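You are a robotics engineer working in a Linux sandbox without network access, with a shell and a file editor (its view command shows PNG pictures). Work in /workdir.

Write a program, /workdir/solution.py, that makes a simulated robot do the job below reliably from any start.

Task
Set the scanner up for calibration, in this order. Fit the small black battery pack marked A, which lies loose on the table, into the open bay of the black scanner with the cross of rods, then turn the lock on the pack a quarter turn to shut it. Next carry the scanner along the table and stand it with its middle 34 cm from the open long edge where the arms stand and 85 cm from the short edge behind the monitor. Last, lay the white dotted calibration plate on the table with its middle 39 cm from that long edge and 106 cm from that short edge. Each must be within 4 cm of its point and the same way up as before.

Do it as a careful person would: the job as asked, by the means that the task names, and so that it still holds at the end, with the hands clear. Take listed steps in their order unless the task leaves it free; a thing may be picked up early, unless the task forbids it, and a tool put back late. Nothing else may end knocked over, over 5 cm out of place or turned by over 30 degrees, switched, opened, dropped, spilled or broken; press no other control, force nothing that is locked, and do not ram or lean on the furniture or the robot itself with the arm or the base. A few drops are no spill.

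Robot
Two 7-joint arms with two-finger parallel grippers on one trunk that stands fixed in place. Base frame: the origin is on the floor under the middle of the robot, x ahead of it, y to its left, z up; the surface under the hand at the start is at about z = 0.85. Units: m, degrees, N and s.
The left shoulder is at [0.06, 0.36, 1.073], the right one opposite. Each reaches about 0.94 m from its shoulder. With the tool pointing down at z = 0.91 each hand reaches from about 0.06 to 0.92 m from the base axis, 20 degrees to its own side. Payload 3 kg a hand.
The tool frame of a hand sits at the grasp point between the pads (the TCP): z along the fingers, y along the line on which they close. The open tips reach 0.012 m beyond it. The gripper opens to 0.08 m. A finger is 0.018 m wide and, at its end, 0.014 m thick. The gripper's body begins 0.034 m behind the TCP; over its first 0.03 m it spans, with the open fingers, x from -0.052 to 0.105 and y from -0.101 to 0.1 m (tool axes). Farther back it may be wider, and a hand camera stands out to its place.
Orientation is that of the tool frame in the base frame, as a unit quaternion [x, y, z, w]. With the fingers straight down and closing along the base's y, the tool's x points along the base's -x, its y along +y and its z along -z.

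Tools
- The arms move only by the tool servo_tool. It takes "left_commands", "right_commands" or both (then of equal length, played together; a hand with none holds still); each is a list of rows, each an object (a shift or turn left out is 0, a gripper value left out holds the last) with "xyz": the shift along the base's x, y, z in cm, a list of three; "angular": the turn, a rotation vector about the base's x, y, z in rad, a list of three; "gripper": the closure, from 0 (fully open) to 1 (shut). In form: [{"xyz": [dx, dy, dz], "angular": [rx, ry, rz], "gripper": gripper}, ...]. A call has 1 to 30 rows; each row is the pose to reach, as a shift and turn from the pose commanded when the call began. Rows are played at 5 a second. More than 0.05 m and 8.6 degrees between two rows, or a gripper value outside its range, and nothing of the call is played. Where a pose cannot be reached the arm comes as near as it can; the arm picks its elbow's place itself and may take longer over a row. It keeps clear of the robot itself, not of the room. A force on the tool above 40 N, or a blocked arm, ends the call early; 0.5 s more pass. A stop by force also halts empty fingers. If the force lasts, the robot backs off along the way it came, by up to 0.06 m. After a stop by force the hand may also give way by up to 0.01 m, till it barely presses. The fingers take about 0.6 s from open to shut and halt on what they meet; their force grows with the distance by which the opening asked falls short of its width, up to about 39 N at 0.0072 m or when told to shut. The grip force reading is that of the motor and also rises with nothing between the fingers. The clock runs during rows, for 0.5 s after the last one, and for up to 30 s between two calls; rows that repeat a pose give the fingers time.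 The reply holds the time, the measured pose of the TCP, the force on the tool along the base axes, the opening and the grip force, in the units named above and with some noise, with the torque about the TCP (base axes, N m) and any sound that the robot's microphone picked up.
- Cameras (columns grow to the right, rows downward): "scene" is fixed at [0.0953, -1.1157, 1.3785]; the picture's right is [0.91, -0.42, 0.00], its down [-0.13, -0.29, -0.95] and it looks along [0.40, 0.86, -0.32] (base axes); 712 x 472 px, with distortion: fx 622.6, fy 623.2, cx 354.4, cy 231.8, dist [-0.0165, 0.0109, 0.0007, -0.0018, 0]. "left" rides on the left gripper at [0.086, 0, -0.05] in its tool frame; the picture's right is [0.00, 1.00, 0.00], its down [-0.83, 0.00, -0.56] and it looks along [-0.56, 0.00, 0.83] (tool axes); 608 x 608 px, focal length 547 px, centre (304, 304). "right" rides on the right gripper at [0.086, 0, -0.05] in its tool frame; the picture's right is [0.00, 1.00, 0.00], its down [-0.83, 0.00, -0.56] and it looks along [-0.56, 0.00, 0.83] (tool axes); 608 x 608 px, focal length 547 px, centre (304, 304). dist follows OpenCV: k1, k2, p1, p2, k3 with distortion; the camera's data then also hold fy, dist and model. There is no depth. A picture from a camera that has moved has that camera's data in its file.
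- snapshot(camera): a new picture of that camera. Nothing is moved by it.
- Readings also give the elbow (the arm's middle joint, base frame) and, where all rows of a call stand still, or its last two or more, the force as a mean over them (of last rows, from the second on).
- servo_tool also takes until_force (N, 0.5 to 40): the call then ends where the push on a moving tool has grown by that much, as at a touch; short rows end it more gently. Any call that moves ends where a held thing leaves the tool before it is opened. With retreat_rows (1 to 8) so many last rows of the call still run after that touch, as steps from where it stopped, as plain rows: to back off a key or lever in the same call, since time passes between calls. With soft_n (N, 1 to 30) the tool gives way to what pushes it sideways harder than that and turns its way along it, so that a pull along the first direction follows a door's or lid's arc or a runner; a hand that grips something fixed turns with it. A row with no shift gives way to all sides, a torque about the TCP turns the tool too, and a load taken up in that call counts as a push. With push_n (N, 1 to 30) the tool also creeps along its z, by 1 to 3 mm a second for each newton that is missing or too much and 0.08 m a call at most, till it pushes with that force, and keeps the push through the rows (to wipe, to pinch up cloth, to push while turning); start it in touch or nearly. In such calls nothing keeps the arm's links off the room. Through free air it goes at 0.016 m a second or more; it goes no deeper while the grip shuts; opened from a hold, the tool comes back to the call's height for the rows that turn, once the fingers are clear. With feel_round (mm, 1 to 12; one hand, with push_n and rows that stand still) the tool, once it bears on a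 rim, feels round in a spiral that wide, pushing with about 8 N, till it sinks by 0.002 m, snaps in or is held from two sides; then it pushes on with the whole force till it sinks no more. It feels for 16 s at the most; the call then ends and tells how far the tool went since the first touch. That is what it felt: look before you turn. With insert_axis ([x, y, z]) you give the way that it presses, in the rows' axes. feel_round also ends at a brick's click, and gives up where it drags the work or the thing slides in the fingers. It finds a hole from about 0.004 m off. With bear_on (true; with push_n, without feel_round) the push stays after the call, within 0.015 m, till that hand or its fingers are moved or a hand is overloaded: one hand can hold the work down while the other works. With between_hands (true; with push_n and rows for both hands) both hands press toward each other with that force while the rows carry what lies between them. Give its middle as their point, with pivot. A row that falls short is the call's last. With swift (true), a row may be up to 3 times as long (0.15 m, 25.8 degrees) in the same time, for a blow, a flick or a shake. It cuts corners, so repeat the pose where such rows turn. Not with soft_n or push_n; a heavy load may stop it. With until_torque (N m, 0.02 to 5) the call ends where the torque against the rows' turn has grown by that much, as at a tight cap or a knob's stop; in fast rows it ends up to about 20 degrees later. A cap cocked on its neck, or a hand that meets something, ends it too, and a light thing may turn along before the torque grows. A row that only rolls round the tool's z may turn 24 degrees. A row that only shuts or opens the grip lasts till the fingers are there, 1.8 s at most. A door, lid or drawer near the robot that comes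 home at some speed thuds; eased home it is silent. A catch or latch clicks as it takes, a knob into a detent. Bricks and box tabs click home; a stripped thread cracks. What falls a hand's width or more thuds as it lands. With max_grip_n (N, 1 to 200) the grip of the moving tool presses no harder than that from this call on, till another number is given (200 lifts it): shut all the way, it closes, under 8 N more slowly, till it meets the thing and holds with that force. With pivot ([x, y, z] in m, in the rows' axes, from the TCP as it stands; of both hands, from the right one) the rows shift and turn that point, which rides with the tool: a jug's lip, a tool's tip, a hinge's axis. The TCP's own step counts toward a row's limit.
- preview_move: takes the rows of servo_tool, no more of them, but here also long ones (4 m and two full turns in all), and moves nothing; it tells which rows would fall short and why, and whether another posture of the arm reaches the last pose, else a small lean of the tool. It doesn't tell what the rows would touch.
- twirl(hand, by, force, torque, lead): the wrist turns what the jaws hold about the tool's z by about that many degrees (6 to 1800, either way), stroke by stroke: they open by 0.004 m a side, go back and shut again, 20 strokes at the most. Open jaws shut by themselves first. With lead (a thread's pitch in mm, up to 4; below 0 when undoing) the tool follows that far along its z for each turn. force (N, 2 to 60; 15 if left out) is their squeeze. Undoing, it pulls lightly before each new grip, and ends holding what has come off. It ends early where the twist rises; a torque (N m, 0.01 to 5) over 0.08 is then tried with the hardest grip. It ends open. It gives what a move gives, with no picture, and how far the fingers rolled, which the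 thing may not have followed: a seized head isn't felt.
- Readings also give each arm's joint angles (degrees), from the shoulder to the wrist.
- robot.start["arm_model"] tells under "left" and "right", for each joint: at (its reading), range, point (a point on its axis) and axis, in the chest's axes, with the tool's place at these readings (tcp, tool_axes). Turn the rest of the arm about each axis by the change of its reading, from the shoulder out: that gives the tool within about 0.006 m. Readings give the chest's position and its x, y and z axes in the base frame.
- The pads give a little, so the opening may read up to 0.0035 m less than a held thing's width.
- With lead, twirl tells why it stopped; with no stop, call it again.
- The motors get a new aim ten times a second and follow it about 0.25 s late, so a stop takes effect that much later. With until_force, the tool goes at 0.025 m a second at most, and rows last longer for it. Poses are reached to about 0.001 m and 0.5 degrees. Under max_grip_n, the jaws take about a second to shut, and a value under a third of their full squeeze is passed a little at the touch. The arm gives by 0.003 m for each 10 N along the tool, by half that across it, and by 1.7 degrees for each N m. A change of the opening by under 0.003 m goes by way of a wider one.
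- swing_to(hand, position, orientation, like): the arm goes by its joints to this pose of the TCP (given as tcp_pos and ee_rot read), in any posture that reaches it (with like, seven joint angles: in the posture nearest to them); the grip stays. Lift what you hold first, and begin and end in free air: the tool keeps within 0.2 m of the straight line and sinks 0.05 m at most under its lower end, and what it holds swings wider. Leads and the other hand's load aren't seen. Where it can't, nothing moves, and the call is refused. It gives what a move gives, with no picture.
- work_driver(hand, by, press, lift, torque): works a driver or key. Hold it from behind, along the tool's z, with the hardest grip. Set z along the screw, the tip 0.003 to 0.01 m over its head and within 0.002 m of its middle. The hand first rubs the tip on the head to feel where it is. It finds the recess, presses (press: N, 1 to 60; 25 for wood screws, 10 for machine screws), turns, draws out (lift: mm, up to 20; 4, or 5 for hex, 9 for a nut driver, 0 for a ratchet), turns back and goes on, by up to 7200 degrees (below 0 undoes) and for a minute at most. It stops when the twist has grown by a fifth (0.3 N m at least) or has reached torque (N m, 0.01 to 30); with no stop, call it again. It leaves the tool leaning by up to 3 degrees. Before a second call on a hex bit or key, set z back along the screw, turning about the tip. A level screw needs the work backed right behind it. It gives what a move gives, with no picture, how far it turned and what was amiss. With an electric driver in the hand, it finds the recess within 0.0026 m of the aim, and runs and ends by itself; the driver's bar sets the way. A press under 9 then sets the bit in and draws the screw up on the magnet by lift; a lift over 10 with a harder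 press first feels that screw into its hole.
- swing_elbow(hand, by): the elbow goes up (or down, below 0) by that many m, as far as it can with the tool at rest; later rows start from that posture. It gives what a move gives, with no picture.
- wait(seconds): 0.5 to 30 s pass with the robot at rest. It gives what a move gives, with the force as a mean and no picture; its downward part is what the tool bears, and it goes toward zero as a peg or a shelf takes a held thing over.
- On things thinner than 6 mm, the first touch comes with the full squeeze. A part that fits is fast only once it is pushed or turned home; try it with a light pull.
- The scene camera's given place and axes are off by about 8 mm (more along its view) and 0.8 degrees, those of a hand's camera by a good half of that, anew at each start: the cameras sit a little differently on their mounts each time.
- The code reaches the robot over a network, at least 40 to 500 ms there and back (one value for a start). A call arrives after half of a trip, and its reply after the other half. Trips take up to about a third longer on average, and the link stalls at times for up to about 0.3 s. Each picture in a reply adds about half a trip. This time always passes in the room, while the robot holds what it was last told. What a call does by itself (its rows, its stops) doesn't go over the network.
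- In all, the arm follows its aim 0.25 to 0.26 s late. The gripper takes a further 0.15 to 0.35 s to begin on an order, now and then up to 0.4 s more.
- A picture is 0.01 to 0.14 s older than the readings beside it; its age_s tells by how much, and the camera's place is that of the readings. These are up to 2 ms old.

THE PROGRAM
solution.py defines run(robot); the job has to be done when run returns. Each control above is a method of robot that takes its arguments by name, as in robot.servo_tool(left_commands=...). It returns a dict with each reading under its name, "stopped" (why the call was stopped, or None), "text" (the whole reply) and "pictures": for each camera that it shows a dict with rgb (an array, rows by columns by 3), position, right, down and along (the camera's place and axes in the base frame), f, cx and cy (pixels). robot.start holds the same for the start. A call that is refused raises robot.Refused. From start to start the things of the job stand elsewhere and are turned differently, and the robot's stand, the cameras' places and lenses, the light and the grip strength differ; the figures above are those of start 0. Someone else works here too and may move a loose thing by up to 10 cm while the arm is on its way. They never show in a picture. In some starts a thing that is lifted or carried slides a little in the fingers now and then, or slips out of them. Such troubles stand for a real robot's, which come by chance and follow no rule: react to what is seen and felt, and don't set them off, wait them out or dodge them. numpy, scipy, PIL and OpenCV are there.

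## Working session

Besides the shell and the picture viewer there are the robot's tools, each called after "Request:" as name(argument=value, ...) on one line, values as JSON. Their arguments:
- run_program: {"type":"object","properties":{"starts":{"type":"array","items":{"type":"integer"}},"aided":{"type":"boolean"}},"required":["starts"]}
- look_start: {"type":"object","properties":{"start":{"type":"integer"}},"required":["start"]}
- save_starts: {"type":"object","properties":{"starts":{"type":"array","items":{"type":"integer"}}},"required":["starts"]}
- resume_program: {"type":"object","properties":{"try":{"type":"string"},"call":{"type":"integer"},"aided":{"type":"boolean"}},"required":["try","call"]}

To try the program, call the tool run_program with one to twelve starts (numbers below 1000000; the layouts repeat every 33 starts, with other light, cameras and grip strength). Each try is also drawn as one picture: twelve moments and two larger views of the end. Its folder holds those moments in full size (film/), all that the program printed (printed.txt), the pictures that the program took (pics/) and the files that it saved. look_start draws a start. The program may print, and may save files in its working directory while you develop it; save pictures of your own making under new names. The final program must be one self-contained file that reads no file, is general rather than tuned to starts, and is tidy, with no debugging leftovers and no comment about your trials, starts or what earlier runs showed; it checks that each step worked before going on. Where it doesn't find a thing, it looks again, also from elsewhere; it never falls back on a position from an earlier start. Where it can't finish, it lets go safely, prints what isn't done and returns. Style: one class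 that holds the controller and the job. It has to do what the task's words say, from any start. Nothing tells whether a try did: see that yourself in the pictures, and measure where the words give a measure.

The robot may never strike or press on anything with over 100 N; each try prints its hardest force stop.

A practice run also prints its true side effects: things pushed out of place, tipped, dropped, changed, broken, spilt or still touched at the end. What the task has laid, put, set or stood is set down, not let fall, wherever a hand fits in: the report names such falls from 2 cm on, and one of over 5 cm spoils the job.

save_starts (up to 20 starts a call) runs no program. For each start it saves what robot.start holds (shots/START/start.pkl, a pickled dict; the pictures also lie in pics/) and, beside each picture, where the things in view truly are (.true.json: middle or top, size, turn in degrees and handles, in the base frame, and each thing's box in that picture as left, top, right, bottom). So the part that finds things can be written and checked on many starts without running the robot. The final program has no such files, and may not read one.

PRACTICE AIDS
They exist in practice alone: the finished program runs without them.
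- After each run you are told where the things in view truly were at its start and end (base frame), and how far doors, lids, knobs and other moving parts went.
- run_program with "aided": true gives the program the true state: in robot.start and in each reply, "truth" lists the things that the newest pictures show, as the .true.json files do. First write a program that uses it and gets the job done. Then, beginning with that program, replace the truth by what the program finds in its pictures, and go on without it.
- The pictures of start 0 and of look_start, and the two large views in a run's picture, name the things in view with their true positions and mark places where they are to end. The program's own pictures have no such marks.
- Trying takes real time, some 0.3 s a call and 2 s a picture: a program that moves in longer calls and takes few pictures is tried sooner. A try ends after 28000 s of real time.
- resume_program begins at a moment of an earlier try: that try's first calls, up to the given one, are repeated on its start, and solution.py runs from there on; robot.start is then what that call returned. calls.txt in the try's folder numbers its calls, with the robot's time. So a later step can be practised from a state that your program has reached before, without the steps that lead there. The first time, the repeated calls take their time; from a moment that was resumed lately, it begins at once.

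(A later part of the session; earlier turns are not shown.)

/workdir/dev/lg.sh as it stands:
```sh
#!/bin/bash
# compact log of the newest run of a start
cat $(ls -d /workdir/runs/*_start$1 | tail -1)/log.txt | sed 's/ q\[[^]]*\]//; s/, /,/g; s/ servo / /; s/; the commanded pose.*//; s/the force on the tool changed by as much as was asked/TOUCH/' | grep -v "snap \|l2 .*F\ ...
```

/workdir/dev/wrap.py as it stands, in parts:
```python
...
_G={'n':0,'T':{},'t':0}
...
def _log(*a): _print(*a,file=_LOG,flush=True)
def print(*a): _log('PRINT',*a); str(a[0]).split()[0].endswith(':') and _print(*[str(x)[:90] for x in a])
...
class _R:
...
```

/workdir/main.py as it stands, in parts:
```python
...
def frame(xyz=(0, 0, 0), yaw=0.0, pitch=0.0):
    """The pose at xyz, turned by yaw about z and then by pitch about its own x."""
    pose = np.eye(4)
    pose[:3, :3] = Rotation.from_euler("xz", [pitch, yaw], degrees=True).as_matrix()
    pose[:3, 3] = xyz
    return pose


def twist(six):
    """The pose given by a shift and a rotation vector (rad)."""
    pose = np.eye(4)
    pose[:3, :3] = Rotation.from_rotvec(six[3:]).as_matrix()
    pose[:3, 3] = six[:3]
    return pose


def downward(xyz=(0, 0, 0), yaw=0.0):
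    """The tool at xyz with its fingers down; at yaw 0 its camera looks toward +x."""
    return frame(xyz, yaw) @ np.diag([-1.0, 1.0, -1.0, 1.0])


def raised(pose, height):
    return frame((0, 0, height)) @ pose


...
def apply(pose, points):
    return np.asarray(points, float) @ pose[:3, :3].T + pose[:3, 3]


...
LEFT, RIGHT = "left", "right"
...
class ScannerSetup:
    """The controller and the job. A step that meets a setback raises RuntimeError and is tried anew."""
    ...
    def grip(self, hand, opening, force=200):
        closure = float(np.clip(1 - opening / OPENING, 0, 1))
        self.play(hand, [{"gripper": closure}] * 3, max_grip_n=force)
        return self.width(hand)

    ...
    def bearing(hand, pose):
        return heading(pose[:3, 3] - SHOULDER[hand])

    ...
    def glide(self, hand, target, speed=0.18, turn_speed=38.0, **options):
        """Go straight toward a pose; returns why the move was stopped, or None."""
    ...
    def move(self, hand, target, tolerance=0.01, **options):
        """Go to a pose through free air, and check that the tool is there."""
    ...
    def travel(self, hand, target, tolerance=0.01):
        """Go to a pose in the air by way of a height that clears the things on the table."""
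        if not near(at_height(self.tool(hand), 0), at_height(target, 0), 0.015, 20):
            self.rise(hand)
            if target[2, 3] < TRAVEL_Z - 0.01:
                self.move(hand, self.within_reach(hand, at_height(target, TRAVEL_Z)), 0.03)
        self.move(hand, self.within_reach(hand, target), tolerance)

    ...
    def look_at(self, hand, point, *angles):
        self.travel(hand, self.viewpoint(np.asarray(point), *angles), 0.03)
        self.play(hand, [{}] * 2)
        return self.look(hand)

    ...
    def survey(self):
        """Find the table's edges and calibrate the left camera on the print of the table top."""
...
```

```bash
cd /workdir && dev/lg.sh 18 | sed -n 18,110p; grep RESULT runs/013_*/log.txt
```

```text
#23 t=42.1 l7 [0.7246,0.3347,1.0746] y17.6 l0.2 F[0.0,-0.3,-0.7] Tz-0.02 w0.0802  
      TRUE laser scanner [0.788,0.415,0.939] 109.0 0
   SEE see_empty_scanner [0.788  0.4155 0.939 ] yaw 108.5 tilt 0.0 err [-0.   0.5  0. ] -0.5 (0.7s)
#25 t=44.7 l5 [0.7403,0.3993,1.0757] y18.4 l0.2 F[-0.9,0.1,0.0] Tz0.0 w0.0802  
   SEE see_empty_scanner [0.7881 0.4158 0.939 ] yaw 108.6 tilt 0.0 err [0.1 0.8 0. ] -0.4 (0.6s)
   SEE see_pack None (0.5s)
   SEE see_loaded_scanner None (0.5s)
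#27 t=47.8 l3 [0.7403,0.3991,1.0758] y18.4 l0.2 F[0.16,-0.15,0.32] Tz0.02 w0.07 {'max_grip_n': 200} 
#28 t=51.4 l15 [0.5175,0.0805,1.1784] y0.1 l0.3 F[0.1,-0.3,-0.3] Tz0.01 w0.07  
   SEE see_pack [0.5993 0.0499 0.865 ] yaw -0.1 tilt 0.0 err [-0.7 -0.1  0. ] -0.1 (2.0s)
#31 t=58.4 l15 [0.5995,0.0508,1.0754] y-90.0 l0.2 F[0.2,0.1,0.3] Tz0.01 w0.07  
#32 t=60.6 l8 [0.6001,0.0499,0.9236] y-90.0 l0.2 F[0.2,-0.4,0.6] Tz0.02 w0.07  
   SEE see_pack [0.5997 0.0503 0.865 ] yaw 0.1 tilt 0.0 err [-0.3  0.3  0. ] 0.1 (0.3s)
#34 t=62.6 l4 [0.6002,0.0505,0.9093] y-89.8 l0.2 F[0.0,-0.6,0.1] Tz0.01 w0.07  
#35 t=65.5 l11 [0.5996,0.0498,0.874] y-89.8 l0.2 F[0.1,0.4,0.7] Tz0.0 w0.07 {'until_force': 6} 
#36 t=67.3 l3 [0.5995,0.0497,0.8741] y-89.8 l0.0 F[0.04,0.02,0.02] Tz0.03 w0.0357 {'max_grip_n': 200} 
      TRUE battery pack [0.599,0.05,0.865] 0.0 0
#37 t=70.4 l12 [0.5986,0.0501,1.0751] y-89.8 l0.0 F[0.4,-0.2,-0.4] Tz-0.01 w0.0357  
      TRUE battery pack [0.599,0.05,1.066] 0.0 0
#38 t=74.3 l18 [0.7309,0.374,1.0764] y11.3 l0.5 F[1.1,-0.4,0.2] Tz0.0 w0.0  ['heard: thud','stopped in row 17 (left hand): the held thing left the tool
      TRUE battery pack [0.693,0.29,0.865] 75.0 0
PRINT fit_pack: stopped in row 17 (left hand): the held thing left the tool
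#39 t=76.2 l3 [0.731,0.3738,1.0762] y11.3 l0.5 F[0.15,0.09,0.05] Tz0.02 w0.0579 {'max_grip_n': 200} 
#40 t=77.7 l4 [0.7403,0.399,1.0748] y18.8 l0.2 F[-0.5,-0.1,1.0] Tz0.03 w0.0579  
   SEE see_empty_scanner [0.788  0.4154 0.939 ] yaw 108.6 tilt 0.0 err [0.  0.4 0. ] -0.4 (0.6s)
   SEE see_pack None (0.5s)
   SEE see_loaded_scanner None (0.5s)
#42 t=80.7 l3 [0.7403,0.3989,1.0747] y18.8 l0.2 F[-0.03,0.25,0.09] Tz-0.02 w0.0701 {'max_grip_n': 200} 
#43 t=85.0 l18 [0.5989,0.0515,1.075] y-89.7 l0.1 F[-0.2,0.0,0.2] Tz0.0 w0.0701  
#44 t=87.3 l8 [0.6007,0.0497,0.9244] y-89.6 l0.1 F[-0.1,-0.8,0.5] Tz0.02 w0.0701  
   SEE see_pack None (0.2s)
#46 t=90.4 l10 [0.5999,0.0494,1.0743] y-89.6 l0.1 F[-0.1,-0.3,-0.4] Tz0.01 w0.0701  
#47 t=94.1 l15 [0.4881,0.0512,1.18] y-0.0 l0.4 F[0.2,-0.1,-0.1] Tz0.02 w0.0701  
   SEE see_pack [0.6918 0.2885 0.865 ] yaw 75.2 tilt 0.0 err [-1.2 -1.5  0. ] 0.2 (2.0s)
#50 t=100.7 l13 [0.6915,0.2894,1.0761] y-14.9 l0.2 F[0.1,0.5,-0.3] Tz-0.02 w0.0701  
#51 t=103.0 l8 [0.6922,0.2878,0.9261] y-14.9 l0.6 F[-0.4,-1.3,4.4] Tz0.05 w0.0701  
   SEE see_pack [0.6921 0.2898 0.865 ] yaw 74.9 tilt 0.0 err [-0.9 -0.2  0. ] -0.1 (0.3s)
#53 t=105.0 l4 [0.6944,0.289,0.9219] y-14.5 l3.9 F[-6.1,-1.0,24.7] Tz0.41 w0.0701  
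#54 t=106.2 l4 [0.6957,0.2905,0.9216] y-13.9 l4.0 F[0.2,0.6,0.0] Tz-0.03 w0.0701  ['stops so far: 1,the hardest at 45 N','stopped in row 3 (left hand): the force on the tool passed its limit at 45 N (the readings are fro
      TRUE laser scanner [0.788,0.415,0.939] 108.0 0
PRINT fit_pack: stopped in row 3 (left hand): the force on the tool passed its limit at 45 N (the readings are from after the stop)
#55 t=107.9 l3 [0.6954,0.2886,0.9224] y-14.4 l3.4 F[0.14,-1.08,2.04] Tz-0.04 w0.058 {'max_grip_n': 200} ['stops so far: 1,the hardest at 45 N']
#56 t=111.3 l14 [0.6946,0.2878,0.9718] y-14.4 l2.3 F[0.1,0.1,0.0] Tz0.01 w0.058 {'until_force': 12} ['stops so far: 1,the hardest at 45 N']
#57 t=113.6 l8 [0.6935,0.2883,1.0757] y-14.4 l1.5 F[0.3,0.6,0.2] Tz-0.02 w0.058  ['stops so far: 1,the hardest at 45 N']
#58 t=115.9 l8 [0.7399,0.3986,1.076] y18.3 l0.6 F[0.2,-0.3,-0.6] Tz0.0 w0.058  ['stops so far: 1,the hardest at 45 N']
   SEE see_empty_scanner [0.788  0.4153 0.939 ] yaw 108.3 tilt 0.0 err [-0.   0.3  0. ] 0.3 (0.6s)
   SEE see_pack None (0.5s)
   SEE see_loaded_scanner None (0.5s)
#60 t=118.9 l3 [0.7399,0.3983,1.0762] y18.2 l0.5 F[0.01,0.05,0.33] Tz0.01 w0.0698 {'max_grip_n': 200} ['stops so far: 1,the hardest at 45 N']
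#61 t=121.1 l8 [0.6921,0.289,1.0743] y-15.3 l0.5 F[0.2,0.4,-0.5] Tz0.0 w0.0698  ['stops so far: 1,the hardest at 45 N']
#62 t=123.4 l8 [0.6936,0.289,0.9261] y-15.2 l0.7 F[1.4,0.2,5.1] Tz-0.08 w0.0698  ['stops so far: 1,the hardest at 45 N']
   SEE see_pack [0.6924 0.2898 0.865 ] yaw 74.8 tilt 0.0 err [-0.6 -0.2  0. ] -0.2 (0.3s)
#64 t=125.4 l4 [0.6955,0.2895,0.9221] y-14.5 l3.5 F[-3.2,0.2,26.6] Tz0.39 w0.0698  ['stops so far: 1,the hardest at 45 N']
      TRUE laser scanner [0.788,0.415,0.94] 109.0 0
#65 t=126.7 l4 [0.696,0.2919,0.9221] y-14.3 l4.5 F[1.4,2.6,0.0] Tz0.03 w0.0698  ['stops so far: 2,the hardest at 47 N','stopped in row 3 (left hand): the force on the tool passed its limit at 47 N (the readings are from 
      TRUE laser scanner [0.788,0.415,0.939] 108.0 0
PRINT fit_pack: stopped in row 3 (left hand): the force on the tool passed its limit at 47 N (the readings are from after the stop)
#66 t=128.2 l3 [0.6961,0.2891,0.923] y-14.6 l3.0 F[-0.22,-0.69,2.58] Tz-0.01 w0.0578 {'max_grip_n': 200} ['stops so far: 2,the hardest at 47 N']
#67 t=131.7 l14 [0.6966,0.2868,0.9735] y-15.1 l1.6 F[0.0,-0.7,0.6] Tz0.01 w0.0578 {'until_force': 12} ['stops so far: 2,the hardest at 47 N']
#68 t=134.0 l8 [0.6954,0.2865,1.0748] y-15.1 l0.8 F[1.2,-0.4,-0.3] Tz0.03 w0.0578  ['stops so far: 2,the hardest at 47 N']
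#69 t=136.3 l8 [0.7404,0.3983,1.0739] y17.9 l1.0 F[0.4,-0.6,-0.3] Tz-0.01 w0.0578  ['stops so far: 2,the hardest at 47 N']
   SEE see_empty_scanner [0.7878 0.4153 0.939 ] yaw 108.3 tilt 0.0 err [-0.2  0.3  0. ] 0.3 (0.6s)
   SEE see_pack None (0.5s)
   SEE see_loaded_scanner None (0.5s)
#71 t=139.3 l3 [0.7403,0.3982,1.0739] y17.9 l1.0 F[-0.06,0.05,-0.09] Tz0.03 w0.0699 {'max_grip_n': 200} ['stops so far: 2,the hardest at 47 N']
#72 t=141.6 l8 [0.6926,0.2889,1.0758] y-15.1 l0.6 F[0.5,0.1,0.6] Tz0.03 w0.0699  ['stops so far: 2,the hardest at 47 N']
#73 t=143.9 l8 [0.6928,0.2895,0.9269] y-15.4 l0.4 F[-0.5,0.4,5.3] Tz0.05 w0.0699  ['stops so far: 2,the hardest at 47 N']
   SEE see_pack [0.6922 0.29   0.865 ] yaw 74.9 tilt 0.0 err [-0.8  0.   0. ] -0.1 (0.2s)
#75 t=145.8 l4 [0.695,0.2894,0.9227] y-14.5 l3.2 F[-4.1,0.7,24.2] Tz0.44 w0.0699  ['stops so far: 2,the hardest at 47 N']
      TRUE laser scanner [0.788,0.415,0.94] 109.0 1
#76 t=147.1 l4 [0.6963,0.2909,0.922] y-14.4 l3.7 F[0.3,0.0,0.7] Tz-0.04 w0.0699  ['stops so far: 3,the hardest at 48 N','stopped in row 3 (left hand): the force on the tool passed its limit at 48 N (the readings are from
      TRUE laser scanner [0.788,0.415,0.939] 109.0 0
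PRINT fit_pack: stopped in row 3 (left hand): the force on the tool passed its limit at 48 N (the readings are from after the stop)
#77 t=148.8 l3 [0.6961,0.2893,0.923] y-14.4 l3.1 F[-0.85,-0.24,2.72] Tz0.07 w0.0578 {'max_grip_n': 200} ['stops so far: 3,the hardest at 48 N']
#78 t=152.2 l14 [0.6958,0.2888,0.9731] y-14.4 l2.0 F[0.1,1.0,0.4] Tz0.0 w0.0578 {'until_force': 12} ['stops so far: 3,the hardest at 48 N']
#79 t=154.5 l8 [0.6948,0.289,1.0753] y-14.4 l1.2 F[0.4,-1.1,0.2] Tz-0.01 w0.0578  ['stops so far: 3,the hardest at 48 N']
#80 t=156.8 l8 [0.7389,0.3977,1.0744] y18.1 l0.6 F[0.0,0.2,-0.1] Tz-0.01 w0.0578  ['stops so far: 3,the hardest at 48 N']
   SEE see_empty_scanner [0.7875 0.4153 0.939 ] yaw 108.7 tilt 0.0 err [-0.5  0.3  0. ] -0.3 (0.7s)
   SEE see_pack None (0.5s)
   SEE see_loaded_scanner None (0.5s)
#82 t=159.8 l3 [0.7389,0.3977,1.0745] y18.1 l0.6 F[-0.14,0.12,0.09] Tz-0.01 w0.0698 {'max_grip_n': 200} ['stops so far: 3,the hardest at 48 N']
#83 t=162.1 l8 [0.6929,0.2899,1.0759] y-14.9 l0.3 F[0.6,0.0,-0.1] Tz0.02 w0.0698  ['stops so far: 3,the hardest at 48 N']
#84 t=164.3 l8 [0.6924,0.2914,0.9265] y-14.8 l0.6 F[-0.2,-0.2,5.2] Tz0.06 w0.0698  ['stops so far: 3,the hardest at 48 N']
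   SEE see_pack [0.6923 0.2902 0.865 ] yaw 74.8 tilt 0.0 err [-0.7  0.2  0. ] -0.2 (0.3s)
#86 t=166.3 l4 [0.6943,0.2905,0.9225] y-14.1 l3.4 F[-6.8,1.3,24.9] Tz0.65 w0.0698  ['stops so far: 3,the hardest at 48 N']
      TRUE laser scanner [0.788,0.414,0.94] 109.0 1
#87 t=167.5 l4 [0.6964,0.292,0.9223] y-13.7 l4.6 F[-0.4,1.8,0.4] Tz-0.03 w0.0698  ['stops so far: 4,the hardest at 48 N','stopped in row 3 (left hand): the force on the tool passed its limit at 47 N (the readings are fro
      TRUE laser scanner [0.788,0.415,0.939] 109.0 0
PRINT fit_pack: stopped in row 3 (left hand): the force on the tool passed its limit at 47 N (the readings are from after the stop)
#88 t=169.1 l3 [0.6952,0.2905,0.9232] y-14.0 l3.0 F[0.01,-0.95,2.47] Tz0.0 w0.058 {'max_grip_n': 200} ['stops so far: 4,the hardest at 48 N']
#89 t=172.6 l14 [0.695,0.2889,0.9726] y-14.6 l1.6 F[0.3,-0.4,0.0] Tz0.0 w0.058 {'until_force': 12} ['stops so far: 4,the hardest at 48 N']
#90 t=174.8 l8 [0.6941,0.2864,1.0751] y-15.1 l1.0 F[0.5,0.5,0.2] Tz0.0 w0.058  ['stops so far: 4,the hardest at 48 N']
#91 t=177.1 l8 [0.7391,0.3983,1.0744] y18.2 l1.0 F[0.0,-0.6,-0.1] Tz0.0 w0.058  ['stops so far: 4,the hardest at 48 N']
runs/013_start18/log.txt:RESULT scanner 488 plate 189 packz 0.865 lock 90.0 t 184.7
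runs/013_start19/log.txt:RESULT scanner 17 plate 4 packz 0.971 lock 0.0 t 245.5
runs/013_start20/log.txt:RESULT scanner 2 plate 3 packz 0.971 lock 0.0 t 307.2
runs/013_start21/log.txt:RESULT scanner 1 plate 4 packz 0.971 lock 0.0 t 318.6
runs/013_start22/log.txt:RESULT scanner 5 plate 6 packz 0.971 lock 0.0 t 278.1
runs/013_start23/log.txt:RESULT scanner 4 plate 6 packz 0.971 lock 0.0 t 362.3
runs/013_start24/log.txt:RESULT scanner 3 plate 7 packz 0.971 lock 0.0 t 307.4
runs/013_start25/log.txt:RESULT scanner 6 plate 10 packz 0.971 lock 0.0 t 323.3
runs/013_start26/log.txt:RESULT scanner 4 plate 1 packz 0.971 lock 0.0 t 361.0
runs/013_start27/log.txt:RESULT scanner 9 plate 4 packz 0.971 lock 0.0 t 277.4
runs/013_start28/log.txt:RESULT scanner 1 plate 4 packz 0.971 lock 0.0 t 328.6
runs/013_start29/log.txt:RESULT scanner 5 plate 11 packz 0.971 lock 0.0 t 257.3
```

View /workdir/runs/013_start18/film.png

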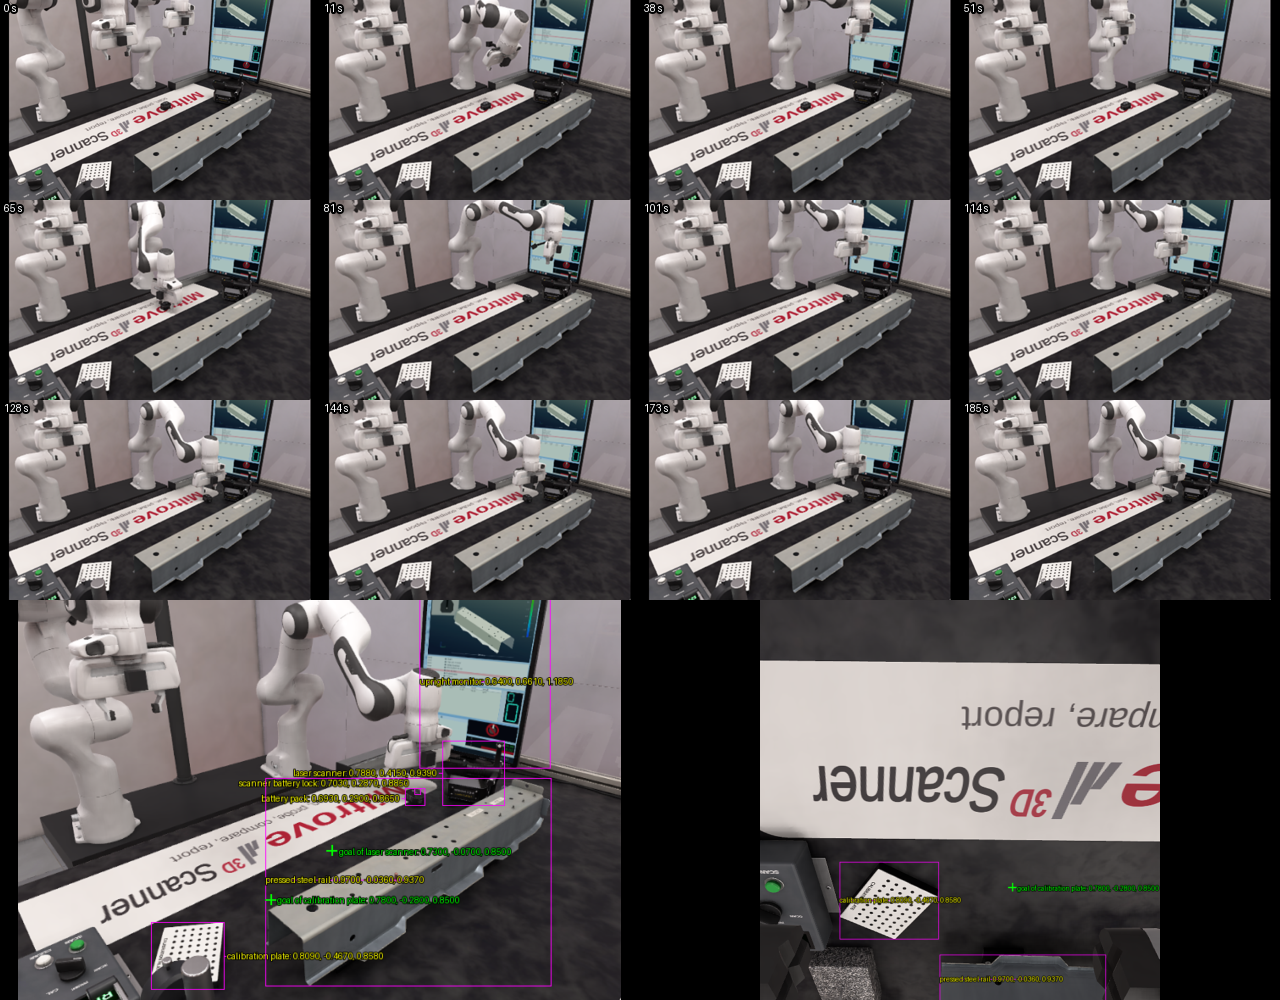

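```bash
cd /workdir && dev/lg.sh 27 | grep -B12 -A14 "PRINT lay_plate"; echo ======; for s in 21 24 25 28; do echo == $s; dev/lg.sh $s | grep -B5 -A6 "PRINT carry" | grep -v "battery pack"; done
```

```text
   SEE see_pack [0.6835 0.0039 0.971 ] yaw 61.7 tilt 0.0 err [-0.5 -0.1  0. ] -0.3 (0.5s)
   SEE see_loaded_scanner [ 0.7273 -0.0216  0.939 ] yaw 59.9 tilt 0.0 err [-0.7 -0.6  0. ] -0.1 (0.6s)
#100 t=227.4 l16 [0.4492,0.3606,1.1752] y-0.0 l0.2 F[-0.7,-0.6,-0.5] Tz0.03 w0.0581  
#101 t=229.4 r7 [0.583,-0.3401,1.1791] y-0.0 l0.1 F[0.2,-1.1,0.4] Tz0.03 w0.08  
   SEE see_plate [ 0.8896 -0.3358  0.858 ] yaw 114.0 tilt 0.0 err [-2.4 -0.8  0. ] 0.0 (0.3s)
#104 t=232.6 r3 [0.5828,-0.3403,1.1793] y-0.0 l0.0 F[-0.12,-0.16,-0.1] Tz0.0 w0.0001 {'max_grip_n': 200} 
#105 t=235.0 r9 [0.7763,-0.3361,1.1097] y-0.0 l0.0 F[-0.5,-0.3,0.2] Tz-0.01 w0.0001  
   SEE see_plate [ 0.8909 -0.3353  0.858 ] yaw 114.0 tilt 0.0 err [-1.1 -0.3  0. ] 0.0 (0.2s)
#107 t=237.2 r6 [0.8712,-0.3191,1.0763] y-0.0 l13.8 F[-0.8,0.6,-0.2] Tz-0.01 w0.0001  
#108 t=239.4 r8 [0.8747,-0.3186,0.9181] y-0.2 l8.0 F[-1.4,-0.7,11.5] Tz-0.09 w0.0001  
#109 t=240.9 r4 [0.875,-0.3185,0.9182] y-0.1 l7.9 F[-8.4,0.3,26.9] Tz-0.15 w0.0001  
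#110 t=242.3 r4 [0.8795,-0.3188,0.9179] y0.1 l8.7 F[0.9,-0.2,2.7] Tz0.02 w0.014  ['stops so far: 1,the hardest at 41 N','stopped in row 4 (right hand): the force on the tool passed its limit at 41 N (the readings are fro
PRINT lay_plate: stopped in row 4 (right hand): the force on the tool passed its limit at 41 N (the readings are from after the stop)
#111 t=243.5 l3 [0.4492,0.3603,1.1752] y-0.1 l0.1 F[-0.16,0.12,-0.05] Tz-0.02 w0.0581 {'max_grip_n': 200} ['stops so far: 1,the hardest at 41 N']
#112 t=246.1 r10 [0.8781,-0.3178,1.0735] y0.1 l13.9 F[0.3,-0.1,0.2] Tz-0.02 w0.0  ['stops so far: 1,the hardest at 41 N']
#113 t=248.3 r8 [0.7683,-0.3351,1.181] y-0.0 l0.7 F[0.5,-0.3,0.9] Tz0.03 w0.0  ['stops so far: 1,the hardest at 41 N']
   SEE see_plate [ 0.892  -0.3359  0.858 ] yaw 114.0 tilt 0.0 err [-0.  -0.9  0. ] 0.0 (0.2s)
#116 t=250.8 r3 [0.7684,-0.3351,1.1805] y-0.0 l0.8 F[0.11,0.01,-0.1] Tz-0.01 w0.0 {'max_grip_n': 200} ['stops so far: 1,the hardest at 41 N']
#117 t=252.4 r5 [0.7779,-0.3357,1.1098] y-0.0 l0.3 F[0.3,0.1,1.0] Tz0.03 w0.0  ['stops so far: 1,the hardest at 41 N']
   SEE see_plate [ 0.891  -0.3359  0.858 ] yaw 114.0 tilt 0.0 err [-1.  -0.9  0. ] 0.0 (0.2s)
#119 t=254.6 r6 [0.8722,-0.32,1.0729] y-0.1 l13.7 F[-0.9,0.3,0.0] Tz0.02 w0.0  ['stops so far: 1,the hardest at 41 N']
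#120 t=256.8 r8 [0.8724,-0.3203,0.9058] y-0.2 l6.7 F[-0.2,0.2,-0.2] Tz-0.01 w0.0  ['stops so far: 1,the hardest at 41 N']
#121 t=258.4 r12 [0.8725,-0.3204,0.8966] y-0.2 l6.1 F[0.8,0.1,0.0] Tz-0.01 w0.0 {'until_force': 4} ['stops so far: 1,the hardest at 41 N',"stopped in row 5 (right hand): TOUCH
#122 t=260.0 r5 [0.8743,-0.3199,0.8792] y-0.2 l6.4 F[-1.07,0.04,1.5] Tz-0.04 w0.0 {'push_n': 12} ['stops so far: 1,the hardest at 41 N']
#123 t=265.2 r23 [0.7618,-0.2191,0.8792] y-0.3 l6.3 F[4.4,-6.2,12.8] Tz-0.06 w0.0007 {'push_n': 12} ['stops so far: 1,the hardest at 41 N']
      TRUE laser scanner [0.723,-0.021,0.939] 54.0 0
      TRUE calibration plate [0.779,-0.235,0.858] 113.0 0
======
== 21
      TRUE laser scanner [0.731,0.06,0.97] 51.0 0
#73 t=172.5 l28 [0.7369,-0.0284,0.9783] y-34.7 l10.6 F[0.5,0.2,-0.4] Tz0.0 w0.0351 {'until_force': 6} ["stopped in row 19 (left hand): TOUCH
      TRUE laser scanner [0.731,-0.026,0.939] 55.0 0
PRINT carry_scanner: stopped in row 19 (left hand): TOUCH
#74 t=174.5 l16 [0.737,-0.028,0.9736] y-34.2 l11.3 F[-0.2,0.8,1.6] Tz-0.01 w0.0 {'until_force': 8} ["stopped in row 6 (left hand): TOUCH
#75 t=176.5 l3 [0.7368,-0.0273,0.9733] y-34.2 l11.0 F[-0.12,-0.14,0.14] Tz0.02 w0.0578 {'max_grip_n': 200} 
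#76 t=180.1 l14 [0.7372,-0.0271,1.0226] y-34.2 l11.0 F[0.9,-0.3,-0.4] Tz-0.01 w0.0578 {'until_force': 12} 
#77 t=182.2 l6 [0.7367,-0.0272,1.0744] y-34.4 l10.6 F[0.0,-0.6,-0.1] Tz0.02 w0.0578  
#78 t=186.0 l15 [0.7142,0.3797,1.0754] y-52.2 l0.3 F[0.0,0.4,0.8] Tz0.0 w0.0578  
   SEE see_pack None (0.4s)
== 24
      TRUE laser scanner [0.731,0.198,0.97] 85.0 0
#73 t=174.0 l23 [0.7392,0.0991,0.978] y-16.4 l10.9 F[-0.3,-0.2,-0.1] Tz-0.02 w0.0352 {'until_force': 6} ["stopped in row 21 (left hand): TOUCH
      TRUE laser scanner [0.731,0.1,0.939] 74.0 0
PRINT carry_scanner: stopped in row 21 (left hand): TOUCH
#74 t=175.9 l16 [0.7394,0.0995,0.9735] y-16.4 l10.8 F[0.0,0.7,-0.3] Tz-0.02 w0.0 {'until_force': 8} ["stopped in row 5 (left hand): TOUCH
#75 t=177.9 l3 [0.7394,0.0995,0.9735] y-16.4 l10.8 F[0.24,0.03,-0.02] Tz0.01 w0.0583 {'max_grip_n': 200} 
#76 t=181.6 l14 [0.7382,0.0995,1.0245] y-16.4 l10.8 F[0.2,0.1,0.4] Tz-0.03 w0.0583 {'until_force': 12} 
#77 t=183.6 l6 [0.738,0.0993,1.075] y-16.4 l10.8 F[-1.1,0.5,0.9] Tz-0.01 w0.0583  
#78 t=186.9 l12 [0.7185,0.4043,1.0763] y18.6 l0.3 F[-0.5,-0.6,-0.3] Tz0.0 w0.0583  
   SEE see_pack None (0.4s)
== 25
      TRUE laser scanner [0.727,0.378,0.969] -32.0 0
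#72 t=148.2 l23 [0.7249,0.3447,0.9805] y-116.7 l10.9 F[-1.7,-3.1,5.3] Tz0.08 w0.0337 {'until_force': 6} ["stopped in row 8 (left hand): TOUCH
      TRUE laser scanner [0.699,0.376,0.947] -23.0 21
PRINT carry_scanner: stopped in row 8 (left hand): TOUCH
#73 t=149.9 l17 [0.7247,0.3466,0.9735] y-116.2 l10.9 F[0.4,0.5,1.1] Tz0.0 w0.0 {'until_force': 8} ["stopped in row 5 (left hand): TOUCH
      TRUE laser scanner [0.726,0.354,0.939] -25.0 0
#74 t=151.7 l3 [0.7247,0.3467,0.9736] y-116.2 l10.9 F[0.18,-0.11,0.01] Tz0.01 w0.0584 {'max_grip_n': 200} 
#75 t=155.1 l14 [0.7255,0.3479,1.0245] y-116.2 l10.9 F[0.1,0.8,0.6] Tz-0.01 w0.0584 {'until_force': 12} 
#76 t=156.9 l6 [0.7254,0.3474,1.0735] y-116.2 l10.9 F[0.8,0.0,0.6] Tz0.0 w0.0584  
--
      TRUE laser scanner [0.729,0.354,0.969] -25.0 0
#88 t=179.2 l29 [0.7271,0.3205,0.9781] y-109.6 l10.9 F[-0.6,0.6,0.2] Tz-0.05 w0.036 {'until_force': 6} ["stopped in row 8 (left hand): TOUCH
      TRUE laser scanner [0.728,0.328,0.939] -17.0 0
PRINT carry_scanner: stopped in row 8 (left hand): TOUCH
#89 t=180.9 l16 [0.7268,0.3219,0.9737] y-108.6 l10.8 F[-1.0,0.8,0.7] Tz-0.03 w0.0 {'until_force': 8} ["stopped in row 6 (left hand): TOUCH
#90 t=182.7 l3 [0.727,0.3228,0.9731] y-108.6 l10.8 F[-0.14,0.01,0.22] Tz0.01 w0.0578 {'max_grip_n': 200} 
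#91 t=185.9 l13 [0.7267,0.3235,1.0232] y-108.6 l10.8 F[-0.9,-0.1,1.0] Tz0.01 w0.0578 {'until_force': 12} 
#92 t=187.7 l6 [0.7274,0.3244,1.0738] y-108.6 l10.8 F[0.2,-0.8,1.1] Tz0.03 w0.0578  
#93 t=189.5 l6 [0.7469,0.4001,1.0753] y-114.7 l0.1 F[-0.2,-0.4,-0.3] Tz0.04 w0.0578  
   SEE see_pack [0.7422 0.3756 0.971 ] yaw -17.1 tilt 0.0 err [ 0.2 -0.4  0. ] -0.1 (0.5s)
== 28
      TRUE laser scanner [0.728,0.389,0.969] -153.0 0
#74 t=163.2 l29 [0.7288,0.2929,0.9786] y81.0 l10.8 F[1.1,0.4,1.9] Tz0.02 w0.0323 {'until_force': 6} ["stopped in row 23 (left hand): TOUCH
      TRUE laser scanner [0.695,0.294,0.945] 171.0 16
PRINT carry_scanner: stopped in row 23 (left hand): TOUCH
#75 t=164.9 l16 [0.7273,0.293,0.9733] y80.6 l10.9 F[0.4,1.4,0.9] Tz-0.01 w0.0 {'until_force': 8} ["stopped in row 5 (left hand): TOUCH
      TRUE laser scanner [0.721,0.288,0.939] 171.0 0
#76 t=167.0 l3 [0.7275,0.2928,0.973] y80.6 l10.9 F[0.11,0.02,0.19] Tz0.04 w0.0578 {'max_grip_n': 200} 
#77 t=170.2 l13 [0.7281,0.2926,1.0233] y80.6 l10.9 F[0.3,0.3,0.5] Tz-0.02 w0.0578 {'until_force': 12} 
#78 t=172.0 l6 [0.729,0.2925,1.0752] y80.6 l10.9 F[1.0,0.1,-0.4] Tz0.02 w0.0578  
```

```bash
cd /workdir && for s in 23 26; do echo == $s; dev/lg.sh $s | grep -B4 -A1 "PRINT fit_pack" ; done; grep -h "PRINT touch\|PRINT felt" runs/013_*/log.txt
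```

```text
== 23
#33 t=67.2 l11 [0.5999,-0.0004,0.8745] y-90.0 l0.2 F[-0.4,-0.2,1.1] Tz0.0 w0.0699 {'until_force': 6} 
#34 t=69.0 l3 [0.5998,-0.0004,0.8744] y-90.0 l0.2 F[-0.11,0.11,0.05] Tz-0.01 w0.0358 {'max_grip_n': 200} 
#35 t=71.6 l12 [0.6,0.0003,1.0321] y-90.0 l0.2 F[-1.3,-0.3,1.0] Tz-0.01 w0.0  ['stopped in row 10 (left hand): the held thing left the tool
      TRUE battery pack [0.593,-0.005,0.865] -5.0 0
PRINT fit_pack: stopped in row 10 (left hand): the held thing left the tool
#36 t=73.6 l3 [0.6003,0.0003,1.0308] y-90.0 l0.2 F[0.37,0.1,0.28] Tz0.0 w0.0579 {'max_grip_n': 200} 
== 26
#33 t=62.2 l11 [0.6003,0.0503,0.8741] y-90.3 l0.2 F[-0.4,-0.6,-0.3] Tz0.02 w0.07 {'until_force': 6} 
#34 t=63.9 l3 [0.5999,0.0506,0.8741] y-90.3 l0.3 F[0.12,-0.05,-0.08] Tz0.0 w0.0358 {'max_grip_n': 200} 
#35 t=66.7 l12 [0.599,0.0506,1.0623] y-90.3 l0.4 F[0.4,0.7,0.4] Tz0.0 w0.0  ['heard: thud','stopped in row 11 (left hand): the held thing left the tool
      TRUE battery pack [0.599,0.051,0.865] -1.0 0
PRINT fit_pack: stopped in row 11 (left hand): the held thing left the tool
#36 t=68.6 l3 [0.5992,0.0505,1.0619] y-90.3 l0.4 F[-0.19,0.06,0.07] Tz0.04 w0.0583 {'max_grip_n': 200} 
--
#46 t=91.7 l3 [0.6002,0.0514,0.8728] y-91.1 l0.3 F[-0.14,0.05,0.37] Tz-0.04 w0.0357 {'max_grip_n': 200} 
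      TRUE battery pack [0.6,0.051,0.865] -1.0 0
#47 t=94.0 l12 [0.5997,0.0522,0.9984] y-91.1 l0.3 F[-0.2,-0.5,0.4] Tz0.0 w0.0  ['stopped in row 8 (left hand): the held thing left the tool
      TRUE battery pack [0.599,0.057,0.865] 6.0 0
PRINT fit_pack: stopped in row 8 (left hand): the held thing left the tool
#48 t=95.8 l3 [0.5995,0.0526,0.9974] y-91.1 l0.1 F[0.03,-0.01,-0.14] Tz0.0 w0.0575 {'max_grip_n': 200} 
PRINT touch [-0.0424  0.4398  6.9176] False
PRINT touch [-0.2158 -0.845   6.0804] False
PRINT touch [-0.0685  0.1281  0.5452] True
PRINT touch [0.1193 0.4277 6.9609] False
PRINT touch [ 0.0318 -0.5678 -0.0289] True
PRINT touch [ 0.1982 -0.408   0.7406] True
PRINT touch [-0.1736 -0.1605 -0.4141] True
PRINT touch [0.4898 0.5694 0.6091] True
PRINT touch [-0.4489 -0.8752  6.1387] False
PRINT touch [0.1154 0.5896 3.3225] True
PRINT touch [ 0.4816 -0.8545  5.0923] False
```

```bash
cd /workdir && cat > dev/only.py <<'EOF'

def run(robot):
    job=_G['job']=ScannerSetup(_R(robot)); job.survey()
    rng=np.random.default_rng(int(robot.start['left_tcp_pos'][0]*1e4))
    def shots(tag):
        c=np.array(_G['T']['battery pack']['centre'])
        for yaw,h in ((0,.33),(70,.225),(-20,.225),(-110,.225),(-200,.225)):
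            job.look_at(LEFT,c+np.append(rng.uniform(-.05,.05,2),0),yaw,h); _log('SHOT',tag,_G['n'],_G['T']['battery pack'],_G['T']['scanner battery lock'])
    def flip(yaw,spot):
        c=np.array(_G['T']['battery pack']['centre']); job.grip(LEFT,.08)
        g=downward((c[0],c[1],max(c[2]+.003,.872)),yaw)@twist([0,0,0,0,np.radians(-22),0]); job.travel(LEFT,raised(g,.05)); job.move(LEFT,g,until_force=6); job.grip(LEFT,0)
        job.move(LEFT,raised(g,.07))
        p=apply(job.table,(*spot,.02)); endyaw=job.bearing(LEFT,frame(p))-90
        e=downward(p,endyaw)@twist([0,0,0,0,np.radians(54),0])
        job.glide(LEFT,raised(e,.06)); job.glide(LEFT,e,until_force=5); job.grip(LEFT,.08); job.glide(LEFT,raised(e,.1)); job.move(LEFT,downward(e[:3,3]+(0,0,.2),endyaw))
        return endyaw
    job.look_at(LEFT,apply(job.table,(.21,-.73,0)),0,.33)
    first=_G['T']['laser scanner']['yaw']>0 if 'laser scanner' in _G['T'] else True
    yaw=_G['T']['battery pack']['yaw']+(-90 if first else 0)
    for i,spot in enumerate([(.2,-.75),(.35,-.72),(.37,-.7),(.2,-.8),(.37,-.72),(.2,-.7),(.2,-.75)]):
        try: yaw=flip(yaw,spot)
        except RuntimeError as e: print('flip:',e); job.grip(LEFT,.08)
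        job.look_at(LEFT,apply(job.table,(*spot,0)),0,.33)
        shots(i)
EOF
cat main.py dev/wrap.py dev/only.py > solution.py
```

```text
(no output)
```

Request:
run_program(starts=[21,22], aided=true)

```text
start 21: the program ran to its end; ended at 365 s after 195 calls; force stops 0; side effects: scanner/cap tipped; picture: runs/014_start21/film.png
truly, at the start (base frame, m): laser scanner middle [0.746, 0.339, 0.939], turned 39.0 degrees; scanner battery lock middle [0.6, 0.039, 0.885], turned to 90.0 degrees (shut 0.0, open 90.0); scanning table middle top [0.775, -0.12, 0.85], turned 0.0 degrees; calibration plate middle [0.818, -0.407, 0.858], turned 29.0 degrees; scanning table near end top [0.78, -0.28, 0.85], turned 0.0 degrees; battery pack middle [0.6, 0.05, 0.865], turned 0.0 degrees
truly, at the end (base frame, m): laser scanner middle [0.746, 0.339, 0.939], turned 39.0 degrees; scanner battery lock middle [0.745, 0.057, 0.861], turned to 89.9 degrees (shut 0.0, open 90.0); scanning table middle top [0.775, -0.12, 0.85], turned 0.0 degrees; calibration plate middle [0.818, -0.407, 0.858], turned 29.0 degrees; scanning table near end top [0.78, -0.28, 0.85], turned 0.0 degrees; pressed steel rail middle [0.97, -0.027, 0.937], turned -2.0 degrees; battery pack middle [0.737, 0.04, 0.874], turned -26.0 degrees
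truly, parts that move: scanner battery lock turns from 0 (shut) to 90 (open) degrees: 90 at the start, 89.9 to 90 on the way, 89.9 at the end
flip: the left hand does not reach its pose
flip: the left hand does not reach its pose
flip: the left hand does not reach its pose
flip: the left hand does not reach its pose
flip: the left hand does not reach its pose

start 22: the program ran to its end; ended at 315 s after 196 calls; force stops 0; side effects: scanner/cap tipped; picture: runs/014_start22/film.png
truly, at the start (base frame, m): laser scanner middle [0.705, 0.294, 0.939], turned -119.0 degrees; scanner battery lock middle [0.6, -0.011, 0.885], turned to 90.0 degrees (shut 0.0, open 90.0); scanning table middle top [0.775, -0.17, 0.85], turned 0.0 degrees; calibration plate middle [0.689, -0.326, 0.858], turned 90.0 degrees; scanning table near end top [0.78, -0.33, 0.85], turned 0.0 degrees; battery pack middle [0.6, 0.0, 0.865], turned 0.0 degrees; upright monitor middle [0.64, 0.611, 1.185], turned 0.0 degrees
truly, at the end (base frame, m): laser scanner middle [0.705, 0.294, 0.939], turned -119.0 degrees; scanner battery lock middle [0.737, 0.035, 0.868], turned to 90.0 degrees (shut 0.0, open 90.0); scanning table middle top [0.775, -0.17, 0.85], turned 0.0 degrees; calibration plate middle [0.689, -0.326, 0.858], turned 90.0 degrees; scanning table near end top [0.78, -0.33, 0.85], turned 0.0 degrees; pressed steel rail middle [0.97, -0.078, 0.937], turned -2.0 degrees; battery pack middle [0.758, 0.046, 0.868], turned 59.0 degrees
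truly, parts that move: scanner battery lock turns from 0 (shut) to 90 (open) degrees: 90 at the start, 90 to 90 on the way, 90 at the end
flip: the left hand does not reach its pose
flip: the left hand does not reach its pose
flip: the left hand does not reach its pose
flip: the left hand does not reach its pose
flip: the left hand does not reach its pose
```

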